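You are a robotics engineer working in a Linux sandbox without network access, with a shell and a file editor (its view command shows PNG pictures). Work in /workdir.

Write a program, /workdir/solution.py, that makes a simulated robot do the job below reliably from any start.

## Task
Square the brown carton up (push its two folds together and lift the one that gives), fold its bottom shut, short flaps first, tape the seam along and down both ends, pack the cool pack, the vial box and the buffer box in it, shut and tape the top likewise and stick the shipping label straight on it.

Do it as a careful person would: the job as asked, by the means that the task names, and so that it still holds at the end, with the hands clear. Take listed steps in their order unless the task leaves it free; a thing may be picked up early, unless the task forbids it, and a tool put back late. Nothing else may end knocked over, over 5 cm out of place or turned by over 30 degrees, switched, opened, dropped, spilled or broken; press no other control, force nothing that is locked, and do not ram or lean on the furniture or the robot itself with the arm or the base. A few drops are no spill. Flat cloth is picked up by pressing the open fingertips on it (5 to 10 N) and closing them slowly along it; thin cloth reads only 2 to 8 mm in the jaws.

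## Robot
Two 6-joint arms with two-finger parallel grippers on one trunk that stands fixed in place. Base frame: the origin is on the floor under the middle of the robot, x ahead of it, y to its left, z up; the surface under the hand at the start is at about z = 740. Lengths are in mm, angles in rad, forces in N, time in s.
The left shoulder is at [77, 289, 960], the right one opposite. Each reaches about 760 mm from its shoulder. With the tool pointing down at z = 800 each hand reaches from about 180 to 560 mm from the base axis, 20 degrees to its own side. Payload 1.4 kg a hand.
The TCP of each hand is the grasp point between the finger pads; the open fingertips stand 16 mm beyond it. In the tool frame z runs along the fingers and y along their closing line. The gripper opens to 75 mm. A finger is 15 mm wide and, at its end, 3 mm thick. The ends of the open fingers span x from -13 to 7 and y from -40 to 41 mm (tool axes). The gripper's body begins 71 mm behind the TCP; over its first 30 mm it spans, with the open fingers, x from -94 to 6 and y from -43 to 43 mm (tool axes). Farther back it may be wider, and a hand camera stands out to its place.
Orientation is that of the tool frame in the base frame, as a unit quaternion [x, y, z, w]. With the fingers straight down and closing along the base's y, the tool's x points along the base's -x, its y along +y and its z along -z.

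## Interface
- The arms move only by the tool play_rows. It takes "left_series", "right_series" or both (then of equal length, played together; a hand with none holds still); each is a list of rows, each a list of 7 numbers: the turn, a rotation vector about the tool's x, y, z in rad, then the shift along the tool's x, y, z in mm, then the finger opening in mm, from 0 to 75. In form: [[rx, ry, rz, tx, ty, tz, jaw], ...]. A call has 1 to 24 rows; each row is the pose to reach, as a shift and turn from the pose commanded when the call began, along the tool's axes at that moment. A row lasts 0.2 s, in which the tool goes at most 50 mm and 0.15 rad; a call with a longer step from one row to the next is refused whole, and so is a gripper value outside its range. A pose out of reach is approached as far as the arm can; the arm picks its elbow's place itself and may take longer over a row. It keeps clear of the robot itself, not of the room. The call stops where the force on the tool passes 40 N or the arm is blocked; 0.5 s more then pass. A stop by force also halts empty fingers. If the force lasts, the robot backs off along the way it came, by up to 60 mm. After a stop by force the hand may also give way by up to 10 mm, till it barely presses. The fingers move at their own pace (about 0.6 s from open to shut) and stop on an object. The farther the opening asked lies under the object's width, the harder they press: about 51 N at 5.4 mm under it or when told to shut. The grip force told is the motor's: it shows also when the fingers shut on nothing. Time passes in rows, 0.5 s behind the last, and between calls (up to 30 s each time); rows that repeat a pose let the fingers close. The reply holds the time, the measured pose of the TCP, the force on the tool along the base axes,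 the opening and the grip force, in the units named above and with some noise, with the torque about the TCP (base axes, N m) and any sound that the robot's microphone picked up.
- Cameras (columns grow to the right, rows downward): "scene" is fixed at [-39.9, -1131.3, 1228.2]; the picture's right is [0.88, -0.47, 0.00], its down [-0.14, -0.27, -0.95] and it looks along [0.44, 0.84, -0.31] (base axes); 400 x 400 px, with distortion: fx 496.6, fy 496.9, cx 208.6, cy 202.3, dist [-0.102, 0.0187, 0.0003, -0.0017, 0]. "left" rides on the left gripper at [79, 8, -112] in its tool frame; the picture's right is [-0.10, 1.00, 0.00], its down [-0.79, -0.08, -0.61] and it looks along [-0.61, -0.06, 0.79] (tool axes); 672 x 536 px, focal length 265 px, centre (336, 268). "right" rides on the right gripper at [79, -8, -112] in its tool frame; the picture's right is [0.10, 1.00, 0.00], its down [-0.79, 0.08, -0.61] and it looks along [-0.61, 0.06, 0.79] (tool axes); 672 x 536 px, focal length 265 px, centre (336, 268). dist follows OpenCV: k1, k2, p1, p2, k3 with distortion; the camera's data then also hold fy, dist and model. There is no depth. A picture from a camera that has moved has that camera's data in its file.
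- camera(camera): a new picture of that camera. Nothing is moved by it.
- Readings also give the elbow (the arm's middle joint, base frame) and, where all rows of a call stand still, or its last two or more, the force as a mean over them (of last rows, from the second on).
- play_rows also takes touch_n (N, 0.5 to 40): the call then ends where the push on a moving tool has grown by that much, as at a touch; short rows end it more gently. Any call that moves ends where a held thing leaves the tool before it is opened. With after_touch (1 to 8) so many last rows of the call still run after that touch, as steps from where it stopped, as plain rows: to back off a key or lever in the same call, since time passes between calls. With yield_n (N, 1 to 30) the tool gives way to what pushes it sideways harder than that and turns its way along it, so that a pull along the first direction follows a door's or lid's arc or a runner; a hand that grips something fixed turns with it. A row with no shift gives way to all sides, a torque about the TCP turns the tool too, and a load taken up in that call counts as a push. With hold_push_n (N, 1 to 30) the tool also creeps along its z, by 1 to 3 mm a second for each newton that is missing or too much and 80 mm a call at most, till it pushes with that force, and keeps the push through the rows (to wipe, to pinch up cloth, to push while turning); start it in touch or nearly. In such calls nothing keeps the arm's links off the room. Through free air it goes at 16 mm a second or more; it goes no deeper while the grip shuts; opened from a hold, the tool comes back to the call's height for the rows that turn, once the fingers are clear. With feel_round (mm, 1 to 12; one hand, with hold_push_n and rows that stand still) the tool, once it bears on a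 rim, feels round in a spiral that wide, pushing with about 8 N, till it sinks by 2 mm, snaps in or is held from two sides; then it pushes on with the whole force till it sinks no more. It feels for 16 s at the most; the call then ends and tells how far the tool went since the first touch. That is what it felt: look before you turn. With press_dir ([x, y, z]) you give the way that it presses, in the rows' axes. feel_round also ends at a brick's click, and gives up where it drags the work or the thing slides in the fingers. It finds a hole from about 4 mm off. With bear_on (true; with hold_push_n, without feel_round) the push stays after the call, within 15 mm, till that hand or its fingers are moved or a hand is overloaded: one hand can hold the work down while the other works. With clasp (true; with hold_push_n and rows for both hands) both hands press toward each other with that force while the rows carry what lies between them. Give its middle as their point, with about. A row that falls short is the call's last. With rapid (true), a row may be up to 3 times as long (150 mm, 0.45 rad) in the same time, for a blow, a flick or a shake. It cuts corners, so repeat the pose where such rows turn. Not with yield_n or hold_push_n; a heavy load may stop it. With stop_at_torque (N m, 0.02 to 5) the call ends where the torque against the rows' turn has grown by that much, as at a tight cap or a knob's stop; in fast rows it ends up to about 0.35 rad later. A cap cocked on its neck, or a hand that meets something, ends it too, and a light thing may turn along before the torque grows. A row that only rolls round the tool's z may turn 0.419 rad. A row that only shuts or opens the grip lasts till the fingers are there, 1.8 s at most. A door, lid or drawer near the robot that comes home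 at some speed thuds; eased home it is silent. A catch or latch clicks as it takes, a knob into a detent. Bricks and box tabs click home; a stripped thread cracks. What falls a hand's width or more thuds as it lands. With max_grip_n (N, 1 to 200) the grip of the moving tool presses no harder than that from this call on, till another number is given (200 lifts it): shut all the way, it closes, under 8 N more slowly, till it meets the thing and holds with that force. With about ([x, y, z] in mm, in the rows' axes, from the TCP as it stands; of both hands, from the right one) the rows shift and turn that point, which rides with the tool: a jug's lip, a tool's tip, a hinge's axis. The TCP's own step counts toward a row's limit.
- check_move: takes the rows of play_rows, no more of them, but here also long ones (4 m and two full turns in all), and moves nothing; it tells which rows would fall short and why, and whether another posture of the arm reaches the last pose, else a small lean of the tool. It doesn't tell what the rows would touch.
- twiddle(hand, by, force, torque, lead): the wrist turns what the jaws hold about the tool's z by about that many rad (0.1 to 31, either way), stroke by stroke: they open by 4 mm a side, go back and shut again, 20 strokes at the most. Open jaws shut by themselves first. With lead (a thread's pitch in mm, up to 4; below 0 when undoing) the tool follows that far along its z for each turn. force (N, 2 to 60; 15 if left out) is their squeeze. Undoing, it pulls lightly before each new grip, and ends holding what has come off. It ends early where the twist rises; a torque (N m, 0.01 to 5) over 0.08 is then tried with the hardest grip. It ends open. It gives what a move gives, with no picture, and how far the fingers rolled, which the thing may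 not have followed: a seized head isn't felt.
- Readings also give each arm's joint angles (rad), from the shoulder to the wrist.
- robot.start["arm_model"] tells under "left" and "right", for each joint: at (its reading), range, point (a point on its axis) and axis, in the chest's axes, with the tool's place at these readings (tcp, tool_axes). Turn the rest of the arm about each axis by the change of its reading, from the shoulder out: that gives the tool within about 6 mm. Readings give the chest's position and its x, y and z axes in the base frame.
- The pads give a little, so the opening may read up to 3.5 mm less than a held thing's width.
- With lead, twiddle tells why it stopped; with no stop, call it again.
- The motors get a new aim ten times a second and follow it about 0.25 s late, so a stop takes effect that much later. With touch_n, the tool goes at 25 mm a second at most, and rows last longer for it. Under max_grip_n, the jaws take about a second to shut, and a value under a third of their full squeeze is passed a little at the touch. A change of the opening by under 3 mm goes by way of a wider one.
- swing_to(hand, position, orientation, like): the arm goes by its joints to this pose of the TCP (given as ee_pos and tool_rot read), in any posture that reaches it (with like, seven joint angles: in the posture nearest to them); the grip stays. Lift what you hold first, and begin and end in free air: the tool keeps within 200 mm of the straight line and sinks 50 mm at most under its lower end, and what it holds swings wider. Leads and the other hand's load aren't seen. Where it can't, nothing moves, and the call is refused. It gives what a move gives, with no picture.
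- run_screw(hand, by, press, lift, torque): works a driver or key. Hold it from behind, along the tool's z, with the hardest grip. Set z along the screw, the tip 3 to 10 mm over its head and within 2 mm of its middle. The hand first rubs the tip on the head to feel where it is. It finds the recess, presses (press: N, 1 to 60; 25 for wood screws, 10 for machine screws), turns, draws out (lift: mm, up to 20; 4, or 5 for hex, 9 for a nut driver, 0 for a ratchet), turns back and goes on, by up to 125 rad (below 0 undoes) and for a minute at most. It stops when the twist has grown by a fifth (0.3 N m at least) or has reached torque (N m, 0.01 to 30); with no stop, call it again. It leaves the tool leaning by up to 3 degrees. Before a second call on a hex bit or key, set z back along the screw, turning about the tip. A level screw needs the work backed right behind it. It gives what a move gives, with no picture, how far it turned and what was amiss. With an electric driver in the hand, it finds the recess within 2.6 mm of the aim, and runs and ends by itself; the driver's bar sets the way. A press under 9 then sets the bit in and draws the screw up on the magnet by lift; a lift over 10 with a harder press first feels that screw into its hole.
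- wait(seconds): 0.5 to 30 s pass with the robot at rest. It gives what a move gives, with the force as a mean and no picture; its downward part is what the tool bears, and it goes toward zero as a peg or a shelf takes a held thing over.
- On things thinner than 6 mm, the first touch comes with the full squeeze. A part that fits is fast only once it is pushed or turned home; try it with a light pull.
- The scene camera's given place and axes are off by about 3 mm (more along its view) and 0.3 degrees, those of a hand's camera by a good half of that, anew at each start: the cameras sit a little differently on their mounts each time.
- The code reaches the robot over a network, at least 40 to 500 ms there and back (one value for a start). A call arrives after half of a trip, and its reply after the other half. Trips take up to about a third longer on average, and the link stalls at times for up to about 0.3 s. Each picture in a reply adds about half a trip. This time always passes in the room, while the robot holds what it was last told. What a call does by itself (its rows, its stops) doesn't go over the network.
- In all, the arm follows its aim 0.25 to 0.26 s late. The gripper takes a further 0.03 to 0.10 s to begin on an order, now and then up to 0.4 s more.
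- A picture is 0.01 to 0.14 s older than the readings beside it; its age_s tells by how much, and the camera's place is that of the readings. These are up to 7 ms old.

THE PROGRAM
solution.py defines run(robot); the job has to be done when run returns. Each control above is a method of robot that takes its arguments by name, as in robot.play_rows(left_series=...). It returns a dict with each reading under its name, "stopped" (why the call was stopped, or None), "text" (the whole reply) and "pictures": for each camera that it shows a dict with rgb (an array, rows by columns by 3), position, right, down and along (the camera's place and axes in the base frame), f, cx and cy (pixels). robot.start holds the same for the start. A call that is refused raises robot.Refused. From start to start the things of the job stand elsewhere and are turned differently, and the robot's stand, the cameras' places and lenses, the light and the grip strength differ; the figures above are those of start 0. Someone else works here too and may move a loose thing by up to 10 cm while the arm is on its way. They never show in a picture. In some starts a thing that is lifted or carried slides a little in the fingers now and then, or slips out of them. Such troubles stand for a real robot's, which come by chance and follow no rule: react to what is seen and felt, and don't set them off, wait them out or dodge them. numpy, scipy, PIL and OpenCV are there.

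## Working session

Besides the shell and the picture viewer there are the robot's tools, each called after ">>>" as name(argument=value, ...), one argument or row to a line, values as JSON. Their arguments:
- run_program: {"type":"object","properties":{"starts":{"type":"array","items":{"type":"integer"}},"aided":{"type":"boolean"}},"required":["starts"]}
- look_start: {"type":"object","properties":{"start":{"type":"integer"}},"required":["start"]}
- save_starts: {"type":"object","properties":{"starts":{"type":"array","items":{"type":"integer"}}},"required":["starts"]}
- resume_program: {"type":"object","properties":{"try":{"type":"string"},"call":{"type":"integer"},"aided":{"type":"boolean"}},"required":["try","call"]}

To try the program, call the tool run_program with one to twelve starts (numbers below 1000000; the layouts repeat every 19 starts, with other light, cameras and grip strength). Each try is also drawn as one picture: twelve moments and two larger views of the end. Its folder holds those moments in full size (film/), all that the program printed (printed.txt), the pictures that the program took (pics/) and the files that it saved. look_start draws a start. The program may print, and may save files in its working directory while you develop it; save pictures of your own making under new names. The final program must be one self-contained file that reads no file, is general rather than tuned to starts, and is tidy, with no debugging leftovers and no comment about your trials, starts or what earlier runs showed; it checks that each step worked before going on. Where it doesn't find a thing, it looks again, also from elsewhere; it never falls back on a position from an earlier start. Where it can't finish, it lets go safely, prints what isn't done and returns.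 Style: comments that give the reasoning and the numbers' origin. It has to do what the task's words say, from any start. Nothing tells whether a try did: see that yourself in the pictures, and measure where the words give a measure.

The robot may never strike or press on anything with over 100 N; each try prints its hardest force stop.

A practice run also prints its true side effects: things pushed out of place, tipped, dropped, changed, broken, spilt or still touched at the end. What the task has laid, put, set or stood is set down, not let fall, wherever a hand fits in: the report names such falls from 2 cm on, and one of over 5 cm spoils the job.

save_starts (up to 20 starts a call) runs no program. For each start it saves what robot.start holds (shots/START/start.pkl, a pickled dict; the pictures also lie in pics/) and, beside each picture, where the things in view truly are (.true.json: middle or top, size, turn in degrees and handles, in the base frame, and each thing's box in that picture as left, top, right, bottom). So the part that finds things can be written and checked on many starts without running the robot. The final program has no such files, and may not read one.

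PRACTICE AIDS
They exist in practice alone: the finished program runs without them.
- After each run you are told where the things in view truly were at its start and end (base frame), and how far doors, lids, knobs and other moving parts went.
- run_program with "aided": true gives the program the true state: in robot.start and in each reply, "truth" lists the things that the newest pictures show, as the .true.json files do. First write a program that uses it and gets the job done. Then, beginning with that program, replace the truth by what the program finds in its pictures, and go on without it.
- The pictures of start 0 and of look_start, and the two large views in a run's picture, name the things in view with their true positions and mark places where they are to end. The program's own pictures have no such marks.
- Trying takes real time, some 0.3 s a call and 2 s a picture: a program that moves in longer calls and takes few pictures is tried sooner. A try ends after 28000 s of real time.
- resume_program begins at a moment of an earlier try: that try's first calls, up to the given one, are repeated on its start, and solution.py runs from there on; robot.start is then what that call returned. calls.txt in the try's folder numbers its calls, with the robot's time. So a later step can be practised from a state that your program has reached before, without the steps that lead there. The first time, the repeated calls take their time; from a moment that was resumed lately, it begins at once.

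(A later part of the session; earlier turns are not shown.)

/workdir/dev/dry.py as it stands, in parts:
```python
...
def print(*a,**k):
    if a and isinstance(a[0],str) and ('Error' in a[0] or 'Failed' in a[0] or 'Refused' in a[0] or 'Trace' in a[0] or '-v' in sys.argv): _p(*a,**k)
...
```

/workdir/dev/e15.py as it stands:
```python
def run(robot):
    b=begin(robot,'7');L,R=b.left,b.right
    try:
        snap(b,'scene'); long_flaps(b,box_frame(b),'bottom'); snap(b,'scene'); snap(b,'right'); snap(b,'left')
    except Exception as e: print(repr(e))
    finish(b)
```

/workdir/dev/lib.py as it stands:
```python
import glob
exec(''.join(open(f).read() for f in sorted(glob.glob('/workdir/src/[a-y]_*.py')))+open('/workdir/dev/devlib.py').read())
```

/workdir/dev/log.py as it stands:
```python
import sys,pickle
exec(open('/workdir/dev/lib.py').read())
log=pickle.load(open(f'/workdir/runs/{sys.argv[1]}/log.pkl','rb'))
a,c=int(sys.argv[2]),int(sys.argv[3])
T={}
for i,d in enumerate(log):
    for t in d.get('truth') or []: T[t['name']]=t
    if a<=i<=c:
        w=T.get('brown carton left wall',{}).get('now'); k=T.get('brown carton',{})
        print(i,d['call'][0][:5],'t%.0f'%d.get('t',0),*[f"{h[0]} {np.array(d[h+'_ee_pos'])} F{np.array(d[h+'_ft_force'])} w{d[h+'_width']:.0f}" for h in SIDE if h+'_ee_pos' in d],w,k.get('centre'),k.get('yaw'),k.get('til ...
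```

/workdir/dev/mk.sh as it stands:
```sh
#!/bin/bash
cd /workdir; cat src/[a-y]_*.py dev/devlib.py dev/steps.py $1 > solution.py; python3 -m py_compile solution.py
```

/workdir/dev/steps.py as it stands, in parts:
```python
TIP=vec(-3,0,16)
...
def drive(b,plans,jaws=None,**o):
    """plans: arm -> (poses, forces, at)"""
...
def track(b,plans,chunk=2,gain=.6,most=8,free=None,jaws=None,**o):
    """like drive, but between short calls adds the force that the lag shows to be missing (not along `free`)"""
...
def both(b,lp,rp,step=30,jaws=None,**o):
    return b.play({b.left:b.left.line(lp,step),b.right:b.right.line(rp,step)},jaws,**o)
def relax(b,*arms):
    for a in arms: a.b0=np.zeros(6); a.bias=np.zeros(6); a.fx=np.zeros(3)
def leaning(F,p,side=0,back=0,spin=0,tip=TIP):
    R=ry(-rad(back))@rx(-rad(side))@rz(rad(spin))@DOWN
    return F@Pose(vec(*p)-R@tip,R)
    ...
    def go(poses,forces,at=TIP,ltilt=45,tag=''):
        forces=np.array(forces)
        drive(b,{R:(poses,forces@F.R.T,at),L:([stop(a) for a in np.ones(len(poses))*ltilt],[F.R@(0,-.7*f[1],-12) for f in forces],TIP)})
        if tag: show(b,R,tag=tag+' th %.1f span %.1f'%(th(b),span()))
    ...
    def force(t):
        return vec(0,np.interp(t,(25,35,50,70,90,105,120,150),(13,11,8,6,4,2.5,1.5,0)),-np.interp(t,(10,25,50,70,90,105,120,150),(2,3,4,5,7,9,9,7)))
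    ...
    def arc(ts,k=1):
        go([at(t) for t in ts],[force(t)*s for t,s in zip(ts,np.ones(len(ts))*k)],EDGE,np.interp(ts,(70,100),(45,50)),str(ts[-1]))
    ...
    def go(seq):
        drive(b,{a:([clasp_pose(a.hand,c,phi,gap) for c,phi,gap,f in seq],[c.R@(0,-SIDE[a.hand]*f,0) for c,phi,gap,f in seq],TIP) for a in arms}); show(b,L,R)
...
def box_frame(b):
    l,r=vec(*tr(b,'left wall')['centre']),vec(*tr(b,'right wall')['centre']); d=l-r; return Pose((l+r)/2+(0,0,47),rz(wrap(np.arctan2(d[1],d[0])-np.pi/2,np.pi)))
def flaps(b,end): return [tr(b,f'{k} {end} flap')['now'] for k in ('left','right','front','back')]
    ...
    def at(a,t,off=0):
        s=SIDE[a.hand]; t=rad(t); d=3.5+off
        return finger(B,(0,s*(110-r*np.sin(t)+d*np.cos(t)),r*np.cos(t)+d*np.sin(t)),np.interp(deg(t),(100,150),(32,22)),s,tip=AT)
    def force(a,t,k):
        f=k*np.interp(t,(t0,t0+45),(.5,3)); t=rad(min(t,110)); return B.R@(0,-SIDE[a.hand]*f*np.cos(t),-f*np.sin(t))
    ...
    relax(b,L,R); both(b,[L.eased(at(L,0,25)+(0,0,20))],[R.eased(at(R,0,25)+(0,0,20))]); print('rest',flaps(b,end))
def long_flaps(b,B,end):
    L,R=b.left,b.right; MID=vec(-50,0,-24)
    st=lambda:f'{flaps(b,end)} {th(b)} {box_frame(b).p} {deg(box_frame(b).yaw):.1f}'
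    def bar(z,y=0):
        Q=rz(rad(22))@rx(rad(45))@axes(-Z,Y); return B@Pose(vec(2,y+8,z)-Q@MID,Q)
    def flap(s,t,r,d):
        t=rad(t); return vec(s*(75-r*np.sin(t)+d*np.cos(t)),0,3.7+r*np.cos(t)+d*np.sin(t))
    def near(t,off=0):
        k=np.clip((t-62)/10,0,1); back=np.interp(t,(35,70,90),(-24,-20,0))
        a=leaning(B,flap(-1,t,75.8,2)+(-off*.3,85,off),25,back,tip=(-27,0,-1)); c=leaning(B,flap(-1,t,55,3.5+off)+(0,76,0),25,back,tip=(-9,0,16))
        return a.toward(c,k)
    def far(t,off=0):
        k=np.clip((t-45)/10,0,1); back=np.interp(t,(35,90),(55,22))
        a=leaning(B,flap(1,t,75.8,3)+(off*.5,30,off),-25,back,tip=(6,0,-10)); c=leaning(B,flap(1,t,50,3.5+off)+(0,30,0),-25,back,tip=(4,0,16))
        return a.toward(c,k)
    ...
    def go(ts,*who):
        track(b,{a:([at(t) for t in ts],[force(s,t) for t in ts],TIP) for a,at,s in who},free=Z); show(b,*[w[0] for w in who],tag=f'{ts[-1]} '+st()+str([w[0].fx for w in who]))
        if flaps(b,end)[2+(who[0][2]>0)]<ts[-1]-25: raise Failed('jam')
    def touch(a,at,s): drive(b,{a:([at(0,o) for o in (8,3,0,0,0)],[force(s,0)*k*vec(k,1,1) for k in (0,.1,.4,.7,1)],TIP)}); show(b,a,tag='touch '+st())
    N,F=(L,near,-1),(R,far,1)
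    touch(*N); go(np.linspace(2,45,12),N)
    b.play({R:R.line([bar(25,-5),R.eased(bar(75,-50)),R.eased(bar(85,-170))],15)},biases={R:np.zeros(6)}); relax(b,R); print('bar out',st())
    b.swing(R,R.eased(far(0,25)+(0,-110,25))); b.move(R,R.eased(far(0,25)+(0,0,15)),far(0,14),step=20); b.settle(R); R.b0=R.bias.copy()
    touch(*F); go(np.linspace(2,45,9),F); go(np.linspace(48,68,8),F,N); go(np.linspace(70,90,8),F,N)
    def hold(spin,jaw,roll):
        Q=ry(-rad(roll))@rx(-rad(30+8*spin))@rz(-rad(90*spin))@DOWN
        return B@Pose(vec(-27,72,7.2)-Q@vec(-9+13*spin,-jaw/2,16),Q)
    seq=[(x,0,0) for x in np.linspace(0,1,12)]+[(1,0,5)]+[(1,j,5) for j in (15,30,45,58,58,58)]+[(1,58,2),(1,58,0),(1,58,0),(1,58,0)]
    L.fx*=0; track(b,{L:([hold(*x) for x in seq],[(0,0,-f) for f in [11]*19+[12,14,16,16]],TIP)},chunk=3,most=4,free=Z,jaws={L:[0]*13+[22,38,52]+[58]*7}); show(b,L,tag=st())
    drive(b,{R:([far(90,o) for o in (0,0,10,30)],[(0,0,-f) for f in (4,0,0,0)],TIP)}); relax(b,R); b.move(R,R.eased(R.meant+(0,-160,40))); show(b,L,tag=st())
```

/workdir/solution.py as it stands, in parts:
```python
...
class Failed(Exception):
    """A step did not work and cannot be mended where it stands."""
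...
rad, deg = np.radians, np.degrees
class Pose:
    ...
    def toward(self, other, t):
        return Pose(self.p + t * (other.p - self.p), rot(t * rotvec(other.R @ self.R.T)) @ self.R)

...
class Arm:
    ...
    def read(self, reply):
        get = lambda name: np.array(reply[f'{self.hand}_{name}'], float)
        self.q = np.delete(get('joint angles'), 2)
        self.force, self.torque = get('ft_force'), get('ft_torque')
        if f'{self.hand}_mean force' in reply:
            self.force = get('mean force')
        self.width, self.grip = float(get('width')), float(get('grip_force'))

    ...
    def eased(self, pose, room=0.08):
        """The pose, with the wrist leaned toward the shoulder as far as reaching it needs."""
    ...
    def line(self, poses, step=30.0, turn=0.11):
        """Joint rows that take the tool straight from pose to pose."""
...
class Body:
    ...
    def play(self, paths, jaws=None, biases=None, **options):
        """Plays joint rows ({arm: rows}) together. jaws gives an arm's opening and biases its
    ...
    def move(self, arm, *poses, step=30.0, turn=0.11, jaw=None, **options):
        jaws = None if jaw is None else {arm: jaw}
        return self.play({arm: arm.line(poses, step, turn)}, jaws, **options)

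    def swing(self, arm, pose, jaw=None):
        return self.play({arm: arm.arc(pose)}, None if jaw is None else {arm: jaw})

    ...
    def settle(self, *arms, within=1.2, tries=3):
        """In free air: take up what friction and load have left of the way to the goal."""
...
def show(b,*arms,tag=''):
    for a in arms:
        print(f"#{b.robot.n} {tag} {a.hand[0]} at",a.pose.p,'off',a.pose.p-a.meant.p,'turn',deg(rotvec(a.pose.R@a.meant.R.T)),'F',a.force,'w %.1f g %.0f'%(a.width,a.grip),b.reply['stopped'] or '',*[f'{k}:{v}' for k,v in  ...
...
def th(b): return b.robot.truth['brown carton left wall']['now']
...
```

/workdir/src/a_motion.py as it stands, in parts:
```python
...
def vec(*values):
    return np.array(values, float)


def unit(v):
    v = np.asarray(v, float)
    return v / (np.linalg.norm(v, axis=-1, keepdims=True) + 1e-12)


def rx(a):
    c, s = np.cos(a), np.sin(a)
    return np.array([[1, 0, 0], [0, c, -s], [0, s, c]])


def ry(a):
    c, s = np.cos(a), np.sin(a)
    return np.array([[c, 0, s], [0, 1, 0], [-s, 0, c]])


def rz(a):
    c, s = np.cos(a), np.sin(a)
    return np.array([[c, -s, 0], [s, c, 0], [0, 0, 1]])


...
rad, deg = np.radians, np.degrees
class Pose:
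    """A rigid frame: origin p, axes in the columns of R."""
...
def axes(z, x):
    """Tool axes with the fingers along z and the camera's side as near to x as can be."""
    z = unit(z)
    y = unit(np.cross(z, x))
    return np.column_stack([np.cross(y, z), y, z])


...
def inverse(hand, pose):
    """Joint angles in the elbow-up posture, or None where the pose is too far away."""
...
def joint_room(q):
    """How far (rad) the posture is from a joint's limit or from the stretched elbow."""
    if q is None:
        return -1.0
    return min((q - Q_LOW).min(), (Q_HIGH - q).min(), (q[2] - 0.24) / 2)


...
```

>>> resume_program(
  try="025_start7",
  call=118,
  aided=true,
)

```text
start 7: the program ran to its end; ended at 324 s after 50 calls; force stops 0; side effects: sample carton is still touched; sample carton front bottom is still touched; picture: runs/032_start7/film.png
truly, at the start (base frame, mm): brown carton middle [415.0, 75.0, 742.0], turned -90.0 degrees; cool pack middle [554.0, 380.0, 752.0], turned 157.0 degrees; brown carton inside top [370.0, 75.0, 818.0], turned -90.0 degrees; vial box middle [370.0, 260.0, 760.0], turned -2.0 degrees; buffer box middle [502.0, 255.0, 758.0], turned -47.0 degrees; shipping label middle [600.0, -225.0, 815.0], turned -90.0 degrees; brown carton back bottom flap middle [326.0, -75.0, 751.0], turned to 0.0 degrees (shut 90.0, open 0.0); brown carton left bottom flap middle [330.0, 110.0, 748.0], turned to 0.0 degrees (shut 90.0, open 0.0); brown carton back wall middle [415.0, -75.0, 751.0], turned to 178.0 degrees (shut 90.0, open 0.0); brown carton front bottom flap middle [326.0, 75.0, 742.0], turned to 0.0 degrees (shut 90.0, open 0.0); brown carton left wall middle [415.0, 110.0, 748.0], turned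 to 2.0 degrees (shut 90.0, open 0.0); brown carton back top flap middle [504.0, -75.0, 751.0], turned to 0.0 degrees (shut 90.0, open 0.0); brown carton left top flap middle [500.0, 110.0, 748.0], turned to 0.0 degrees (shut 90.0, open 0.0); brown carton front top flap middle [504.0, 75.0, 742.0], turned to 0.0 degrees (shut 90.0, open 0.0); red tape gun middle [439.0, -351.0, 769.0], turned 10.0 degrees; label feeder middle [626.0, -225.0, 777.0], turned -90.0 degrees
truly, at the end (base frame, mm): brown carton middle [359.0, 21.0, 866.0], turned -136.0 degrees; cool pack middle [554.0, 380.0, 752.0], turned 157.0 degrees; brown carton inside top [412.0, -34.0, 911.0], turned -136.0 degrees; vial box middle [300.0, 448.0, 760.0], turned 0.0 degrees; buffer box middle [429.0, 452.0, 758.0], turned 1.0 degrees; shipping label middle [600.0, -225.0, 815.0], turned -90.0 degrees; brown carton back bottom flap middle [446.0, -66.0, 941.0], turned to 52.0 degrees (shut 90.0, open 0.0); brown carton front bottom flap middle [372.0, 8.0, 950.0], turned to 30.3 degrees (shut 90.0, open 0.0); brown carton right bottom flap middle [359.0, -84.0, 916.0], turned to 86.4 degrees (shut 90.0, open 0.0); brown carton left bottom flap middle [466.0, 18.0, 915.0], turned to 87.8 degrees (shut 90.0, open 0.0); brown carton left wall middle [493.0, 45.0, 866.0], turned to 90.9 degrees (shut 90.0, open 0.0); brown carton front top flap middle [358.0, 22.0, 778.0], turned to -1.1 degrees (shut 90.0, open 0.0); brown carton back wall middle [467.0, -87.0, 866.0], turned to 89.1 degrees (shut 90.0, open 0.0); brown carton right wall middle [332.0, -111.0, 866.0], turned to 90.9 degrees (shut 90.0, open 0.0); brown carton left top flap middle [493.0, 45.0, 782.0], turned to 0.0 degrees (shut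 90.0, open 0.0); brown carton back top flap middle [467.0, -87.0, 778.0], turned to 0.9 degrees (shut 90.0, open 0.0)
truly, parts that move: brown carton back bottom flap turns from 90 (shut) to 0 (open) degrees: 0 at the start, -1.4 to 90.3 on the way, 52 at the end; brown carton left bottom flap turns from 90 (shut) to 0 (open) degrees: 0 at the start, 0 to 103.7 on the way, 87.8 at the end; brown carton back wall turns from 90 (shut) to 0 (open) degrees: 178 at the start, 89.1 to 178 on the way, 89.1 at the end; brown carton front bottom flap turns from 90 (shut) to 0 (open) degrees: 0 at the start, 0 to 62.9 on the way, 30.3 at the end; brown carton left wall turns from 90 (shut) to 0 (open) degrees: 2 at the start, 2 to 90.9 on the way, 90.9 at the end; brown carton back top flap turns from 90 (shut) to 0 (open) degrees: 0 at the start, -0.4 to 13.6 on the way, 0.9 at the end; brown carton left top flap turns from 90 (shut) to 0 (open) degrees: 0 at the start, 0 to 0 on the way, 0 at the end; brown carton front top flap turns from 90 (shut) to 0 (open) degrees: 0 at the start, -8 to 2.5 on the way, -1.1 at the end
#9 [100.5, 107.3, 0.2, 1.1] 87.4 [394.  -3. 913.] 1.0 r at [378.   54.7 918.9] off [8.5 0.7 5.7] turn [-0.1 -3.2 -0.1] F [ 1.7 -0.8 11.5] w 0.0 g 43 
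#10 touch [100.7, 107.5, 0.4, 1.0] 87.4 [394.  -3. 913.] 1.0 l at [285.8  82.4 996.4] off [ 1.3  2.1 -6.3] turn [ 0.8 -0.4 -0.7] F [-2.9 -0.5  8. ] w 0.0 g 40 
#16 45.0 [103.7, 109.1, 34.1, 2.7] 87.6 [399.5  -3.  913. ] 0.8[array([ 2. , -2.1,  0. ])] l at [335.   82.1 984.1] off [-3.5  0.6  2.7] turn [ 1.1  0.9 -0.1] F [-5.   0.6  7.3] w 0.0 g 40 
bar out [85.0, 86.0, 36.7, -1.2] 90.3 [393.5 -11.5 913. ] -9.0
#24 touch [85.5, 86.2, 38.9, 0.8] 90.2 [401.5 -12.  914. ] -6.4 r at [480.3  37.7 998.7] off [3.7 3.6 6.6] turn [ 1.7 -1.9 -0.5] F [ 3.  -0.7 11. ] w 0.0 g 44 
#29 45.0 [88.6, 89.0, 40.6, 76.2] 89.1 [398.5 -12.  913. ] -6.9[array([ 1.8, -1.1,  0. ])] r at [409.3  27.3 947.7] off [-12.6  -5.6 -23.2] turn [-3.3  3.   0.7] F [-3.2 -3.3  3.2] w 0.0 g 44 
#33 68.0 [89.2, 89.4, 62.9, 83.3] 89.0 [395.5 -11.5 913. ] -6.9[array([4.1, 1.4, 0. ]), array([-2.9, -0.2,  0. ])] r at [413.9  20.1 940.7] off [  1.2  -1.5 -12. ] turn [-1.2  0.6 -0.1] F [-3.3 -3.1  2.6] w 0.0 g 44 
#33 68.0 [89.2, 89.4, 62.9, 83.3] 89.0 [395.5 -11.5 913. ] -6.9[array([4.1, 1.4, 0. ]), array([-2.9, -0.2,  0. ])] l at [355.6  83.9 949. ] off [-1.2  3.  -7.5] turn [ 1.4  0.2 -0.9] F [-0.9 -0.1  5. ] w 0.0 g 41 
#37 90.0 [90.0, 90.0, 51.1, 90.3] 89.0 [407. -13. 913.] -6.7[array([-0. ,  1.1,  0. ]), array([ 5.6, -2.9,  0. ])] r at [426.   20.9 932.6] off [14.9 -0.7 -2.4] turn [-0.6 -2.6 -1.4] F [-1.6 -2.6  8.8] w 0.0 g 44 
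#37 90.0 [90.0, 90.0, 51.1, 90.3] 89.0 [407. -13. 913.] -6.7[array([-0. ,  1.1,  0. ]), array([ 5.6, -2.9,  0. ])] l at [337.5  82.4 931.2] off [-20.    2.2  -3.5] turn [ 0.8  5.2 -0.7] F [-2.   1.7  8.8] w 0.0 g 41 
#45 [89.9, 88.4, 22.8, 73.1] 90.8 [444. -26. 913.] -16.7 l at [359.2  84.5 914.2] off [-29.4   7.7 -21. ] turn [ 3.9  6.5 -2.4] F [-13.9   4.6   8.6] w 57.1 g 0 
#47 [87.9, 86.4, 30.3, 52.1] 90.9 [412.5 -33.  913. ] -45.9 l at [376.6  93.9 898.3] off [-12.   17.1 -37. ] turn [ 6.9  4.6 -0.2] F [-2.9  0.6  3.5] w 57.8 g 0
```

```bash
cd /workdir; python3 - <<'E'
s=open('dev/steps.py').read()
s=s.replace("back=np.interp(t,(35,90),(55,22))","back=np.interp(t,(35,60,90),(55,35,0))")
s=s.replace("flap(1,t,50,3.5+off)+(0,30,0)","flap(1,t,48,3.5+off)+(0,30,0)")
s=s.replace("touch(*F); go(np.linspace(2,45,9),F); go(np.linspace(48,68,8),F,N); go(np.linspace(70,90,8),F,N)","""touch(*F); go(np.linspace(2,45,8),F); go(np.linspace(50,90,10),F)
    for ts in (np.linspace(48,68,8),np.linspace(70,90,8)):
        track(b,{L:([near(t) for t in ts],[force(-1,t) for t in ts],TIP),R:([far(90)]*8,(-1.5,0,-12),TIP)},free=Z); show(b,L,R,tag=st()+str([L.fx,R.fx]))
    if flaps(b,end)[2]<80: raise Failed('jam')""")
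open('dev/steps.py','w').write(s)
E
dev/mk.sh dev/e15.py; sed -i "s/raise Failed('jam')/pass/" solution.py; python3 dev/dry.py 030_start7 0 2>&1 | tail -20; dev/mk.sh dev/e15.py
```

```text
dry ok, t=81
```

>>> resume_program(
  try="025_start7",
  call=118,
  aided=true,
)

```text
start 7: the program ran to its end; ended at 315 s after 42 calls; force stops 0; side effects: sample carton is still touched; sample carton back bottom is still touched; sample carton front bottom is still touched; picture: runs/033_start7/film.png
truly, at the start (base frame, mm): brown carton middle [415.0, 75.0, 742.0], turned -90.0 degrees; cool pack middle [554.0, 380.0, 752.0], turned 157.0 degrees; brown carton inside top [370.0, 75.0, 818.0], turned -90.0 degrees; vial box middle [370.0, 260.0, 760.0], turned -2.0 degrees; buffer box middle [502.0, 255.0, 758.0], turned -47.0 degrees; shipping label middle [600.0, -225.0, 815.0], turned -90.0 degrees; brown carton back bottom flap middle [326.0, -75.0, 751.0], turned to 0.0 degrees (shut 90.0, open 0.0); brown carton left bottom flap middle [330.0, 110.0, 748.0], turned to 0.0 degrees (shut 90.0, open 0.0); brown carton back wall middle [415.0, -75.0, 751.0], turned to 178.0 degrees (shut 90.0, open 0.0); brown carton front bottom flap middle [326.0, 75.0, 742.0], turned to 0.0 degrees (shut 90.0, open 0.0); brown carton left wall middle [415.0, 110.0, 748.0], turned to 2.0 degrees (shut 90.0, open 0.0); brown carton back top flap middle [504.0, -75.0, 751.0], turned to 0.0 degrees (shut 90.0, open 0.0); brown carton left top flap middle [500.0, 110.0, 748.0], turned to 0.0 degrees (shut 90.0, open 0.0); brown carton front top flap middle [504.0, 75.0, 742.0], turned to 0.0 degrees (shut 90.0, open 0.0); red tape gun middle [439.0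, -351.0, 769.0], turned 10.0 degrees; label feeder middle [626.0, -225.0, 777.0], turned -90.0 degrees
truly, at the end (base frame, mm): brown carton middle [330.0, -1.0, 866.0], turned -95.0 degrees; cool pack middle [554.0, 380.0, 752.0], turned 157.0 degrees; vial box middle [300.0, 448.0, 760.0], turned 0.0 degrees; buffer box middle [429.0, 452.0, 758.0], turned 1.0 degrees; shipping label middle [600.0, -225.0, 815.0], turned -90.0 degrees; brown carton back bottom flap middle [445.0, -12.0, 916.0], turned to 90.3 degrees (shut 90.0, open 0.0); brown carton left bottom flap middle [414.0, 65.0, 913.0], turned to 90.0 degrees (shut 90.0, open 0.0); brown carton front bottom flap middle [361.0, -4.0, 940.0], turned to 52.3 degrees (shut 90.0, open 0.0); brown carton back wall middle [483.0, -16.0, 866.0], turned to 90.3 degrees (shut 90.0, open 0.0); brown carton right bottom flap middle [400.0, -82.0, 913.0], turned to 90.0 degrees (shut 90.0, open 0.0); brown carton left wall middle [417.0, 103.0, 866.0], turned to 89.7 degrees (shut 90.0, open 0.0); brown carton right wall middle [397.0, -120.0, 866.0], turned to 89.7 degrees (shut 90.0, open 0.0); brown carton back top flap middle [477.0, -15.0, 777.0], turned to 9.7 degrees (shut 90.0, open 0.0); brown carton left top flap middle [417.0, 103.0, 781.0], turned to 0.0 degrees (shut 90.0, open 0.0); brown carton front top flap middle [326.0, 0.0, 777.0], turned to -6.7 degrees (shut 90.0, open 0.0); leaflet middle [759.0, 70.0, 873.0], turned -90.0 degrees
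truly, parts that move: brown carton back bottom flap turns from 90 (shut) to 0 (open) degrees: 0 at the start, -1.9 to 90.3 on the way, 90.3 at the end; brown carton left bottom flap turns from 90 (shut) to 0 (open) degrees: 0 at the start, 0 to 103.1 on the way, 90 at the end; brown carton back wall turns from 90 (shut) to 0 (open) degrees: 178 at the start, 90.3 to 178 on the way, 90.3 at the end; brown carton front bottom flap turns from 90 (shut) to 0 (open) degrees: 0 at the start, 0 to 64.2 on the way, 52.3 at the end; brown carton left wall turns from 90 (shut) to 0 (open) degrees: 2 at the start, 2 to 89.7 on the way, 89.7 at the end; brown carton back top flap turns from 90 (shut) to 0 (open) degrees: 0 at the start, 0 to 9.7 on the way, 9.7 at the end; brown carton left top flap turns from 90 (shut) to 0 (open) degrees: 0 at the start, 0 to 0 on the way, 0 at the end; brown carton front top flap turns from 90 (shut) to 0 (open) degrees: 0 at the start, -6.7 to 0.1 on the way, -6.7 at the end
#10 [99.6, 106.7, 0.2, 0.7] 87.4 [393.   -2.5 913. ] 1.0 r at [376.5  54.5 919.9] off [6.9 0.5 6.6] turn [-0.2 -2.8 -0.2] F [-1.1 -0.6 11. ] w 0.0 g 44 
#11 touch [99.8, 106.9, 0.4, 0.7] 87.4 [393.   -2.5 913. ] 1.0 l at [286.9  81.7 996.7] off [ 2.4  1.4 -6. ] turn [ 1.  -0.7 -0.7] F [-1.6 -1.1  7.5] w 0.0 g 40 
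#17 45.0 [103.1, 108.7, 33.5, 2.3] 87.4 [399.  -2. 913.] 1.0[array([ 1.6, -1.3,  0. ])] l at [335.3  82.1 984.8] off [-3.2  0.6  3.4] turn [ 0.9  0.6 -0.3] F [-12.3   1.5   4.4] w 0.0 g 40 
bar out [86.6, 84.5, 36.8, 0.5] 89.1 [393.   -7.5 913. ] -6.7
#25 touch [87.1, 84.8, 39.9, -1.9] 89.0 [400.5  -7.5 913.5] -4.4 r at [483.4  35.5 996.4] off [6.8 1.4 4.3] turn [ 1.3 -1.7 -0.5] F [ 3.3  0.1 10.6] w 0.0 g 44 
#29 45.0 [89.0, 89.1, 42.6, 79.9] 89.6 [396.5  -7.5 913. ] -5.4[array([-0.4, -1.6,  0. ])] r at [406.4  25.5 944.4] off [-15.5  -7.4 -26.1] turn [-3.7  4.1  1.2] F [-3.6 -4.   3.8] w 0.0 g 43 
#34 90.0 [90.0, 90.0, 43.2, 90.3] 89.6 [399.   -7.5 913. ] -5.1[array([3.9, 1.9, 0. ])] r at [420.5  18.4 930.3] off [ 1.7 -3.4 -4.3] turn [-0.9 -0.2 -0.4] F [-8.  -4.6  7. ] w 0.0 g 43 
#38 [90.0, 90.0, 64.2, 90.3] 89.6 [399.   -7.5 913. ] -5.1[array([-3.8,  0. ,  0. ]), array([3.8, 3.2, 0. ])] l at [356.2  83.4 947.7] off [-0.7  2.5 -8.9] turn [ 1.2  0.  -0.9] F [-0.2 -1.1  6.1] w 0.0 g 41 
#38 [90.0, 90.0, 64.2, 90.3] 89.6 [399.   -7.5 913. ] -5.1[array([-3.8,  0. ,  0. ]), array([3.8, 3.2, 0. ])] r at [419.2  20.1 930.3] off [ 0.4 -1.7 -4.3] turn [-0.7  0.7 -0. ] F [-6.6 -3.4  8.7] w 0.0 g 44 
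#42 [90.0, 90.0, 52.3, 90.3] 89.7 [407.   -8.5 913. ] -5.1[array([ 5.4, -3.3,  0. ]), array([2.8, 3.7, 0. ])] l at [336.   83.8 932.1] off [-21.6   3.6  -2.6] turn [ 1.   6.2 -0.3] F [ 1.6  1.4 10.6] w 0.0 g 41 
#42 [90.0, 90.0, 52.3, 90.3] 89.7 [407.   -8.5 913. ] -5.1[array([ 5.4, -3.3,  0. ]), array([2.8, 3.7, 0. ])] r at [425.7  21.1 930.5] off [ 6.9 -0.7 -4.1] turn [-0.4 -0.6 -0.3] F [-0.7 -4.2 10.4] w 0.0 g 44 
Failed('jam')
```

```bash
cd /workdir; ls runs/033_start7/film; python3 dev/log.py 033_start7 35 43 | cut -c1-260
```

```text
00_246s.png
01_249s.png
02_249s.png
03_262s.png
04_262s.png
05_279s.png
06_279s.png
07_294s.png
08_294s.png
09_310s.png
10_310s.png
11_315s.png
35 play_ t306 l [356.7  75.2 968.6] F[-5.7  0.   4. ] w0 r [416.   26.2 938.3] F[-5.7 -3.   9.8] w0 89.6 [323.0, 0.0, 866.0] -95.0 90 
36 play_ t307 l [356.3  76.  961.7] F[-3.7  0.2  5.5] w0 r [415.4  27.3 938.3] F[-2.2 -1.7 12.5] w0 89.6 [323.0, 0.0, 866.0] -95.0 90 
37 play_ t308 l [352.1  79.4 952.9] F[-1.2 -0.4  5.2] w0 r [415.2  27.3 938.2] F[-1.1 -2.  11.5] w0 89.6 [322.0, 0.0, 866.0] -95.0 90 
38 play_ t310 l [352.2  81.4 946.2] F[-0.2 -1.1  6.1] w0 r [415.   27.4 938.2] F[-6.6 -3.4  8.7] w0 89.6 [322.0, 0.0, 866.0] -95.0 90 
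39 play_ t311 l [346.1  81.3 944.1] F[ 7.7 -1.6  5.7] w0 r [415.   27.8 938.3] F[ 0.5 -0.5 11.6] w0 89.6 [322.0, 0.0, 866.0] -95.0 90 
40 play_ t312 l [339.6  80.3 942.2] F[ 4.8 -0.3  7.3] w0 r [415.1  27.7 938.2] F[-4.2 -3.  10.7] w0 89.6 [323.0, 0.0, 866.0] -95.0 90 
41 play_ t313 l [334.3  79.3 938. ] F[-0.2  0.4  7.7] w0 r [416.6  27.8 938.2] F[-4.3 -5.   8.8] w0 89.6 [325.0, 0.0, 866.0] -95.0 90 
42 play_ t314 l [332.5  78.9 931.7] F[ 1.6  1.4 10.6] w0 r [422.   27.6 938.2] F[-0.7 -4.2 10.4] w0 89.7 [330.0, -1.0, 866.0] -95.0 90 
```

View /workdir/runs/033_start7/film.png

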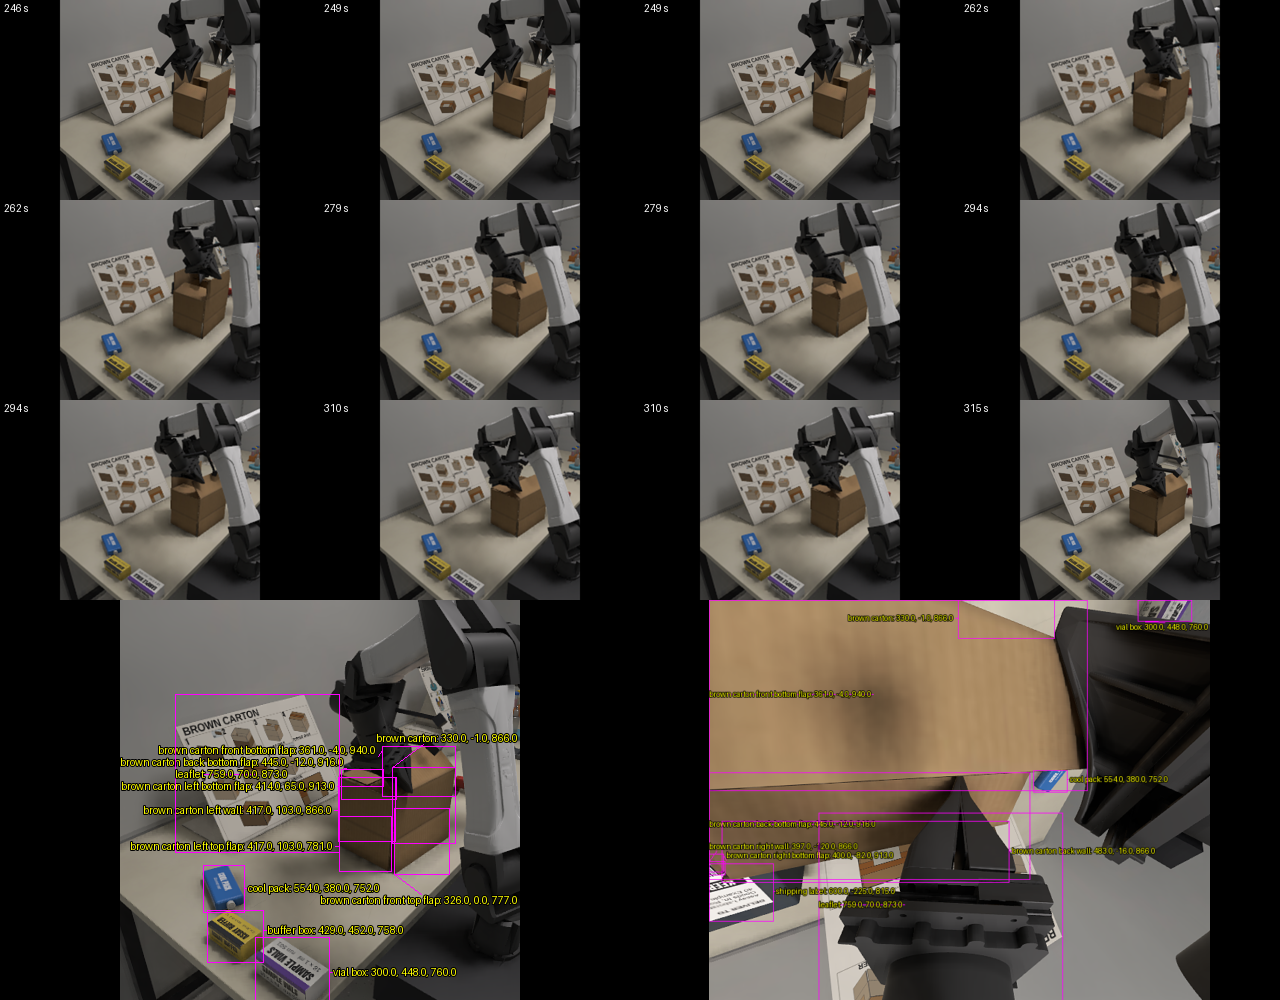

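```bash
cd /workdir; cat > tmp/r1.py <<'E'
exec(open('/workdir/dev/lib.py').read())
def bar(az,slope,roll):
    # hypotenuse direction (toward the tip) has azimuth az, pointing down by slope
    Q0=ry(-rad(45))@axes(-Z,X)   # tip toward +x, camera up/front
    return rz(rad(az))@ry(rad(slope))@rx(rad(roll))@Q0
Q=bar(0,0,0); print(Q@unit(vec(1,0,1)),Q[:,2],Q[:,0])
MID=vec(-36,0,-10)
for name,p,slopes in (('bot',(385,80,921),(0,15)),('bot0',(310,85,993),(21,)),('top',(385,80,850),(0,15))):
  for sl in slopes:
    print(name,'slope',sl)
    for az in (-115,-125,-135,-145,-160,-180):
        print(az,[ '%.2f'%joint_room(inverse('left',Pose(vec(*p)-bar(az,sl,ro)@MID,bar(az,sl,ro)))) for ro in (-30,-15,0,15,30,45)])
E
python3 tmp/r1.py
```

```text
[ 1.  0. -0.] [ 0.7  0.  -0.7] [0.7 0.  0.7]
bot slope 0
-115 ['-0.26', '0.07', '0.40', '0.70', '0.68', '0.64']
-125 ['-0.48', '-0.13', '0.18', '0.50', '0.63', '0.54']
-135 ['-1.00', '-0.33', '-0.02', '0.26', '0.54', '0.49']
-145 ['-1.00', '-0.54', '-0.21', '0.04', '0.26', '0.46']
-160 ['-1.00', '-1.00', '-0.52', '-0.27', '-0.11', '-0.03']
-180 ['-1.00', '-1.00', '-1.00', '-1.00', '-0.60', '-0.56']
bot slope 15
-115 ['-0.16', '0.14', '0.43', '0.64', '0.73', '0.81']
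-125 ['-0.31', '-0.00', '0.29', '0.58', '0.83', '0.79']
-135 ['-0.48', '-0.13', '0.15', '0.42', '0.68', '0.73']
-145 ['-1.00', '-0.25', '0.03', '0.27', '0.48', '0.68']
-160 ['-1.00', '-0.44', '-0.15', '0.05', '0.20', '0.30']
-180 ['-1.00', '-1.00', '-0.37', '-0.22', '-0.15', '-0.15']
bot0 slope 21
-115 ['-0.17', '0.05', '0.28', '0.52', '0.64', '0.75']
-125 ['-0.26', '-0.04', '0.19', '0.43', '0.67', '0.87']
-135 ['-0.35', '-0.12', '0.10', '0.33', '0.55', '0.77']
-145 ['-0.42', '-0.20', '0.02', '0.22', '0.42', '0.60']
-160 ['-0.51', '-0.29', '-0.10', '0.07', '0.21', '0.32']
-180 ['-0.56', '-0.37', '-0.22', '-0.11', '-0.04', '-0.03']
top slope 0
-115 ['-0.06', '0.29', '0.63', '0.70', '0.68', '0.64']
-125 ['-0.26', '0.08', '0.40', '0.72', '0.63', '0.54']
-135 ['-0.49', '-0.11', '0.19', '0.48', '0.63', '0.49']
-145 ['-1.00', '-0.29', '0.00', '0.25', '0.48', '0.50']
-160 ['-1.00', '-1.00', '-0.26', '-0.05', '0.09', '0.17']
-180 ['-1.00', '-1.00', '-1.00', '-0.45', '-0.35', '-0.35']
top slope 15
-115 ['0.07', '0.37', '0.56', '0.64', '0.73', '0.72']
-125 ['-0.08', '0.23', '0.53', '0.79', '0.89', '0.79']
-135 ['-0.21', '0.10', '0.39', '0.66', '0.82', '0.73']
-145 ['-0.35', '-0.01', '0.26', '0.50', '0.72', '0.70']
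-160 ['-1.00', '-0.16', '0.09', '0.28', '0.43', '0.52']
-180 ['-1.00', '-0.31', '-0.10', '0.02', '0.08', '0.06']
```

```bash
cd /workdir; python3 - <<'E'
s=open('dev/steps.py').read()
i=s.index('def long_flaps')
s=s[:i]+'''def bar_axes(az,slope,roll): return rz(rad(az))@ry(rad(slope))@rx(rad(roll))@ry(-rad(45))@axes(-Z,X)
def long_flaps(b,B,end):
    L,R=b.left,b.right; MID=vec(-50,0,-24); ON=vec(-37,0,-11)
    st=lambda:f'{flaps(b,end)} {th(b)} {box_frame(b).p} {deg(box_frame(b).yaw):.1f}'
    def bar(z,y=0):
        Q=rz(rad(22))@rx(rad(45))@axes(-Z,Y); return B@Pose(vec(2,y+8,z)-Q@MID,Q)
    def flap(s,t,r,d):
        t=rad(t); return vec(s*(75-r*np.sin(t)+d*np.cos(t)),0,3.7+r*np.cos(t)+d*np.sin(t))
    def near(t,off=0):
        Q=bar_axes(-135,np.interp(t,(30,65,88),(20,14,5)),22); return B@Pose(flap(-1,t,75.8,2)+(-off*.3,82,off+3)-Q@ON,Q)
    def far(t,off=0):
        k=np.clip((t-45)/10,0,1); back=np.interp(t,(35,60,90),(55,35,0))
        a=leaning(B,flap(1,t,75.8,3)+(off*.5,0,off),-25,back,tip=(6,0,-10)); c=leaning(B,flap(1,t,48,3.5+off)+(0,0,0),-25,back,tip=(4,0,16))
        return a.toward(c,k)
    def force(s,t):
        if s<0: return B.R@(np.interp(t,(0,10,25,45),(2,3.5,3,.5)),0,-np.interp(t,(0,45,75,90),(9,10,10,16)))
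        return B.R@(-np.interp(t,(0,10,25,50,90),(2,3,2.5,2.5,0)),0,-np.interp(t,(0,15,45,80,90),(6,6,4,6,9)))
    b.play({R:R.arc(R.eased(bar(85,-170))),L:L.arc(L.eased(near(0,25)+(0,90,10)))},jaws={L:0,R:0})
    both(b,[L.eased(near(0,22)+(0,20,0)),near(0,14)],[R.eased(bar(75,-30)),bar(45)],20); b.settle(L,R); L.b0,R.b0=L.bias.copy(),R.bias.copy()
    zs=np.linspace(40,-18,10); drive(b,{R:([bar(z) for z in zs],[(0,0,-f) for f in np.interp(zs,(-18,25),(9,0))],MID)}); show(b,R,tag=st())
    def go(ts,a,at,s):
        drive(b,{a:([at(t) for t in ts],[force(s,t) for t in ts],ON if s<0 else TIP)}); show(b,a,tag=f'{ts[-1]} '+st())
        if flaps(b,end)[2+(s>0)]<ts[-1]-25: raise Failed('jam')
    def touch(a,at,s): drive(b,{a:([at(0,o) for o in (8,3,0,0,0)],[force(s,0)*k*vec(k,1,1) for k in (0,.1,.4,.7,1)],ON if s<0 else TIP)}); show(b,a,tag='touch '+st())
    N,F=(L,near,-1),(R,far,1)
    touch(*N); go(np.linspace(2,50,13),*N)
    b.play({R:R.line([bar(0),bar(25,-5),R.eased(bar(75,-50)),R.eased(bar(85,-170))],15)},biases={R:np.zeros(6)}); relax(b,R); print('bar out',st())
    b.swing(R,R.eased(far(0,25)+(0,-80,25))); b.move(R,R.eased(far(0,25)+(0,0,15)),far(0,14),step=20); b.settle(R); R.b0=R.bias.copy()
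    touch(*F); go(np.linspace(2,45,8),*F); go(np.linspace(50,90,10),*F)
    go(np.linspace(53,70,6),*N); go(np.r_[np.linspace(73,90,6),90,90],*N)
    drive(b,{R:([far(90,o) for o in (0,0,10,30)],[(0,0,-f) for f in (4,0,0,0)],TIP)}); relax(b,R); b.move(R,R.eased(R.meant+(0,-160,40))); show(b,L,tag=st())
'''
open('dev/steps.py','w').write(s)
E
dev/mk.sh dev/e15.py; sed -i "s/raise Failed('jam')/pass/" solution.py; python3 dev/dry.py 030_start7 0 2>&1 | tail -20; dev/mk.sh dev/e15.py
```

```text
dry ok, t=53
```

>>> resume_program(
  try="025_start7",
  call=118,
  aided=true,
)

```text
start 7: the program ran to its end; ended at 291 s after 20 calls; force stops 0; side effects: sample carton back bottom is still touched; sample carton front bottom is still touched; picture: runs/034_start7/film.png
truly, at the start (base frame, mm): brown carton middle [415.0, 75.0, 742.0], turned -90.0 degrees; cool pack middle [554.0, 380.0, 752.0], turned 157.0 degrees; brown carton inside top [370.0, 75.0, 818.0], turned -90.0 degrees; vial box middle [370.0, 260.0, 760.0], turned -2.0 degrees; buffer box middle [502.0, 255.0, 758.0], turned -47.0 degrees; shipping label middle [600.0, -225.0, 815.0], turned -90.0 degrees; brown carton back bottom flap middle [326.0, -75.0, 751.0], turned to 0.0 degrees (shut 90.0, open 0.0); brown carton left bottom flap middle [330.0, 110.0, 748.0], turned to 0.0 degrees (shut 90.0, open 0.0); brown carton back wall middle [415.0, -75.0, 751.0], turned to 178.0 degrees (shut 90.0, open 0.0); brown carton front bottom flap middle [326.0, 75.0, 742.0], turned to 0.0 degrees (shut 90.0, open 0.0); brown carton left wall middle [415.0, 110.0, 748.0], turned to 2.0 degrees (shut 90.0, open 0.0); brown carton back top flap middle [504.0, -75.0, 751.0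], turned to 0.0 degrees (shut 90.0, open 0.0); brown carton left top flap middle [500.0, 110.0, 748.0], turned to 0.0 degrees (shut 90.0, open 0.0); brown carton front top flap middle [504.0, 75.0, 742.0], turned to 0.0 degrees (shut 90.0, open 0.0); red tape gun middle [439.0, -351.0, 769.0], turned 10.0 degrees; label feeder middle [626.0, -225.0, 777.0], turned -90.0 degrees
truly, at the end (base frame, mm): brown carton middle [310.0, 1.0, 872.0], turned -95.0 degrees; cool pack middle [554.0, 380.0, 752.0], turned 157.0 degrees; brown carton inside top [386.0, -4.0, 916.0], turned -95.0 degrees; vial box middle [300.0, 448.0, 760.0], turned 0.0 degrees; buffer box middle [429.0, 452.0, 758.0], turned 1.0 degrees; shipping label middle [600.0, -225.0, 815.0], turned -90.0 degrees; brown carton back bottom flap middle [456.0, -3.0, 960.0], turned to 11.6 degrees (shut 90.0, open 0.0); brown carton front bottom flap middle [339.0, 2.0, 948.0], turned to 48.4 degrees (shut 90.0, open 0.0); brown carton left bottom flap middle [395.0, 72.0, 918.0], turned to 85.2 degrees (shut 90.0, open 0.0); brown carton left wall middle [397.0, 108.0, 866.0], turned to 91.8 degrees (shut 90.0, open 0.0); brown carton right bottom flap middle [379.0, -74.0, 923.0], turned to 88.4 degrees (shut 90.0, open 0.0); brown carton back wall middle [463.0, -8.0, 872.0], turned to 88.2 degrees (shut 90.0, open 0.0); brown carton right wall middle [377.0, -115.0, 877.0], turned to 91.8 degrees (shut 90.0, open 0.0); brown carton front top flap middle [310.0, -3.0, 783.0], turned to 0.1 degrees (shut 90.0, open 0.0); brown carton left top flap middle [397.0, 103.0, 781.0], turned to 0.0 degrees (shut 90.0, open 0.0); brown carton back top flap middle [463.0, -13.0, 783.0], turned to 0.2 degrees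 (shut 90.0, open 0.0)
truly, parts that move: brown carton back bottom flap turns from 90 (shut) to 0 (open) degrees: 0 at the start, -2.6 to 11.6 on the way, 11.6 at the end; brown carton left bottom flap turns from 90 (shut) to 0 (open) degrees: 0 at the start, 0 to 100.9 on the way, 85.2 at the end; brown carton back wall turns from 90 (shut) to 0 (open) degrees: 178 at the start, 88.2 to 178 on the way, 88.2 at the end; brown carton front bottom flap turns from 90 (shut) to 0 (open) degrees: 0 at the start, 0 to 48.4 on the way, 48.4 at the end; brown carton left wall turns from 90 (shut) to 0 (open) degrees: 2 at the start, 2 to 91.8 on the way, 91.8 at the end; brown carton back top flap turns from 90 (shut) to 0 (open) degrees: 0 at the start, 0 to 6.1 on the way, 0.2 at the end; brown carton left top flap turns from 90 (shut) to 0 (open) degrees: 0 at the start, 0 to 0 on the way, 0 at the end; brown carton front top flap turns from 90 (shut) to 0 (open) degrees: 0 at the start, -1.2 to 0.1 on the way, 0.1 at the end
#9 [97.1, 106.2, 0.2, 0.6] 87.4 [394.  -2. 913.] 1.0 r at [378.1  55.9 921.8] off [8.6 1.9 8.5] turn [ 1.1 -3.  -0.1] F [ 1.7  0.  11.2] w 0.0 g 44 
#10 touch [97.2, 106.4, 1.1, 0.6] 87.4 [394.  -2. 913.] 1.0 l at [277.3  59.6 986.3] off [ -1.2   3.8 -13.6] turn [ 2.2  1.2 -0. ] F [-0.7 -0.7  7.5] w 0.1 g 40 
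#11 50.0 [100.9, 108.2, 35.5, -0.7] 87.4 [395.  -2. 913.] 1.0 l at [322.2  60.5 978.3] off [-15.3   3.1   1.6] turn [ 1.   4.  -0.2] F [-6.1  0.6 10.7] w 0.1 g 40 
bar out [86.0, 86.5, 43.1, -1.5] 90.1 [387.   -8.5 917.5] -5.1
#19 touch [86.9, 86.2, 45.9, -2.6] 89.5 [405.5  -8.  922.5] 3.4 r at [ 487.2    6.5 1004.6] off [10.   2.4 12.5] turn [ 2.3 -3.1 -0.7] F [4.  0.3 9.3] w 0.0 g 43 
#20 45.0 [85.2, 88.4, 48.4, 11.6] 91.8 [387.   -3.5 918.5] -5.1 r at [ 448.3    0.4 1000. ] off [25.7 -2.4 29.5] turn [ 2.1 -7.  -3.6] F [-0.3 -5.2  8.3] w 0.0 g 44 
Failed('jam')
```

View /workdir/runs/034_start7/film.png

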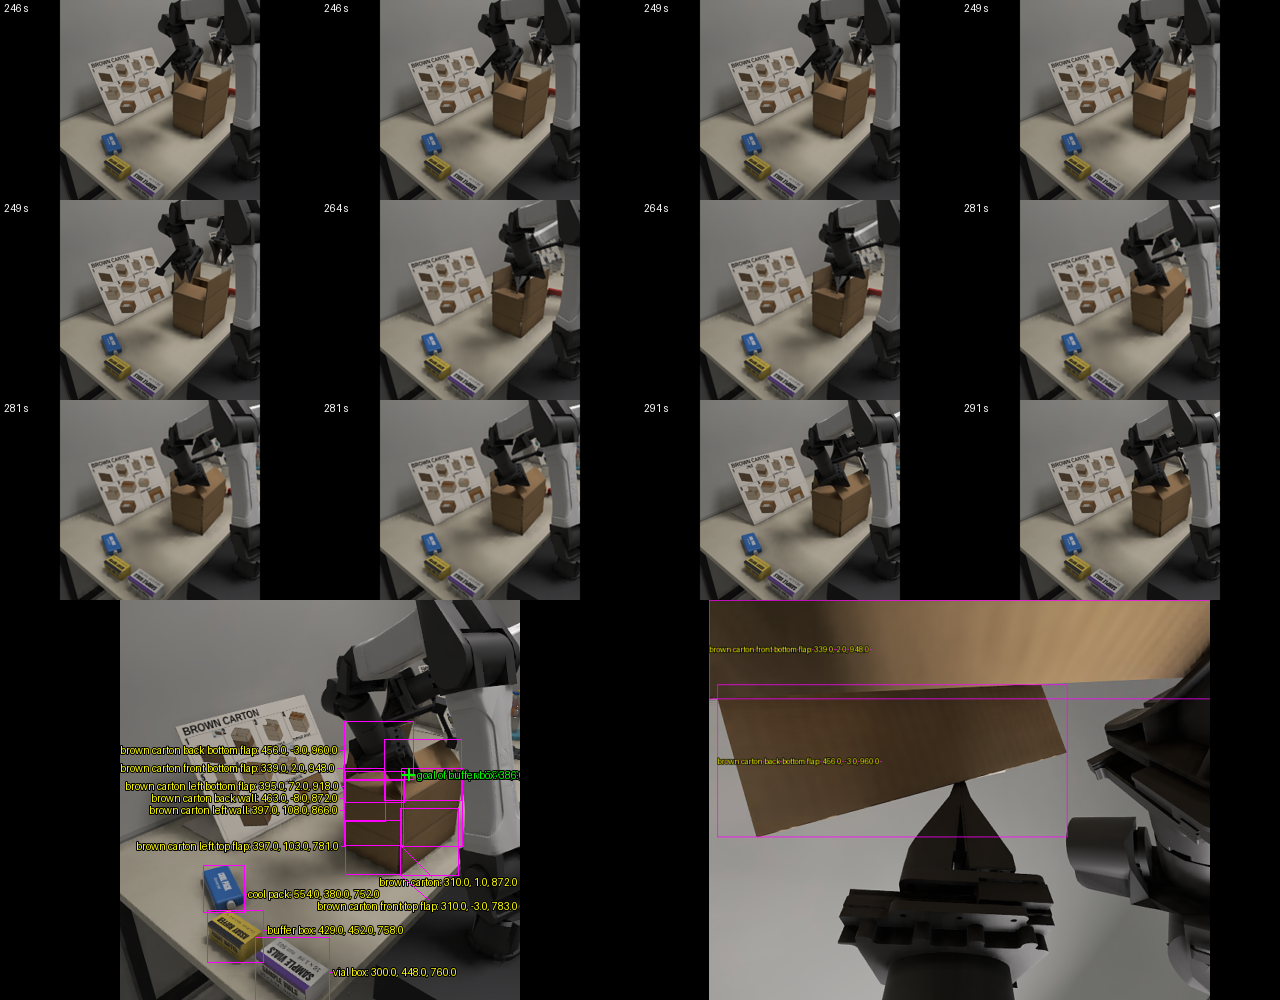

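```bash
cd /workdir; cat > dev/hand.py <<'E'
def hand_cloud(jaw=0):
    P=[]
    for z in np.arange(16,-67,-6.):
        k=(16-z)/82
        for x in np.linspace(-10-80*k,6,int(2+12*k)):
            for s in (-1,1):
                for y in (0,3+30*k): P.append((x,s*(jaw/2+y),z))
    for z in (-71,-85):
        for x in np.linspace(-90,6,9):
            for y in np.linspace(-50,50,9): P.append((x,y,z))
    for z in np.arange(-90,-200,-12.):
        for a in np.arange(12)*np.pi/6: P.append((-44+35*np.cos(a),35*np.sin(a),z))
    for x in np.linspace(62,105,5):
        for y in np.linspace(-22,22,4):
            for z in np.linspace(-99,-145,5): P.append((x,y,z))
    for x in np.linspace(0,60,6):
        for y in (-12,12): P.append((x,y,-135))
    return np.array(P)
from scipy.spatial import cKDTree
def clearance(A,B,ja=0,jb=0):
    a,c=A@hand_cloud(ja),B@hand_cloud(jb); d,i=cKDTree(a).query(c); k=d.argmin(); return d[k],hand_cloud(ja)[i[k]],hand_cloud(jb)[k]
E
cat > tmp/r1.py <<'E'
exec(open('/workdir/dev/lib.py').read()); exec(open('/workdir/dev/hand.py').read()); exec(open('/workdir/dev/steps.py').read())
B=Pose((390,0,913)); MID=vec(-50,0,-24); ON=vec(-37,0,-11)
def bar(z,y=0,roll=0,x=2):
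    Q=bar_axes(112,0,roll); return B@Pose(vec(x,y+8,z)-Q@MID,Q)
def flap(s,t,r,d):
    t=rad(t); return vec(s*(75-r*np.sin(t)+d*np.cos(t)),0,3.7+r*np.cos(t)+d*np.sin(t))
def near(t,y,az,sl,ro):
    Q=bar_axes(az,sl,ro); return B@Pose(flap(-1,t,75.8,2)+(0,y,-3)-Q@ON,Q)
old=lambda t:leaning(B,flap(-1,t,75.8,2)+(0,85,-3),25,-24,tip=(-27,0,-1))
print('old',[ '%.0f'%clearance(old(t),bar(-12))[0] for t in (0,20,38)], clearance(old(38),bar(20,-5)))
for y in (60,72,85):
  for az,ro in ((-135,22),(-135,35),(-150,35),(-150,45),(-160,45)):
    print(y,az,ro,[ '%.0f'%clearance(near(t,y,az,13,ro),bar(-12))[0] for t in (0,20,38)],'%.0f'%clearance(near(38,y,az,13,ro),bar(20,-5))[0],'room %.2f'%min(joint_room(inverse('left',near(t,y,az,13,ro))) for t in (0,20,50)))
E
python3 tmp/r1.py
```

```text
old ['7', '7', '7'] (np.float64(26.53070880152518), array([  6., -50., -85.]), array([105. ,   7.3, -99. ]))
60 -135 22 ['6', '3', '4'] 11 room 0.42
60 -135 35 ['17', '9', '4'] 13 room 0.65
60 -150 35 ['8', '4', '4'] 16 room 0.34
60 -150 45 ['13', '9', '12'] 17 room 0.47
60 -160 45 ['2', '5', '9'] 19 room 0.20
72 -135 22 ['15', '6', '3'] 18 room 0.40
72 -135 35 ['28', '19', '14'] 19 room 0.62
72 -150 35 ['17', '12', '12'] 23 room 0.32
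72 -150 45 ['21', '18', '21'] 24 room 0.43
72 -160 45 ['12', '11', '17'] 26 room 0.18
85 -135 22 ['26', '16', '10'] 25 room 0.38
85 -135 35 ['40', '31', '24'] 26 room 0.59
85 -150 35 ['28', '22', '22'] 31 room 0.29
85 -150 45 ['30', '28', '30'] 32 room 0.40
85 -160 45 ['21', '21', '26'] 35 room 0.15
```

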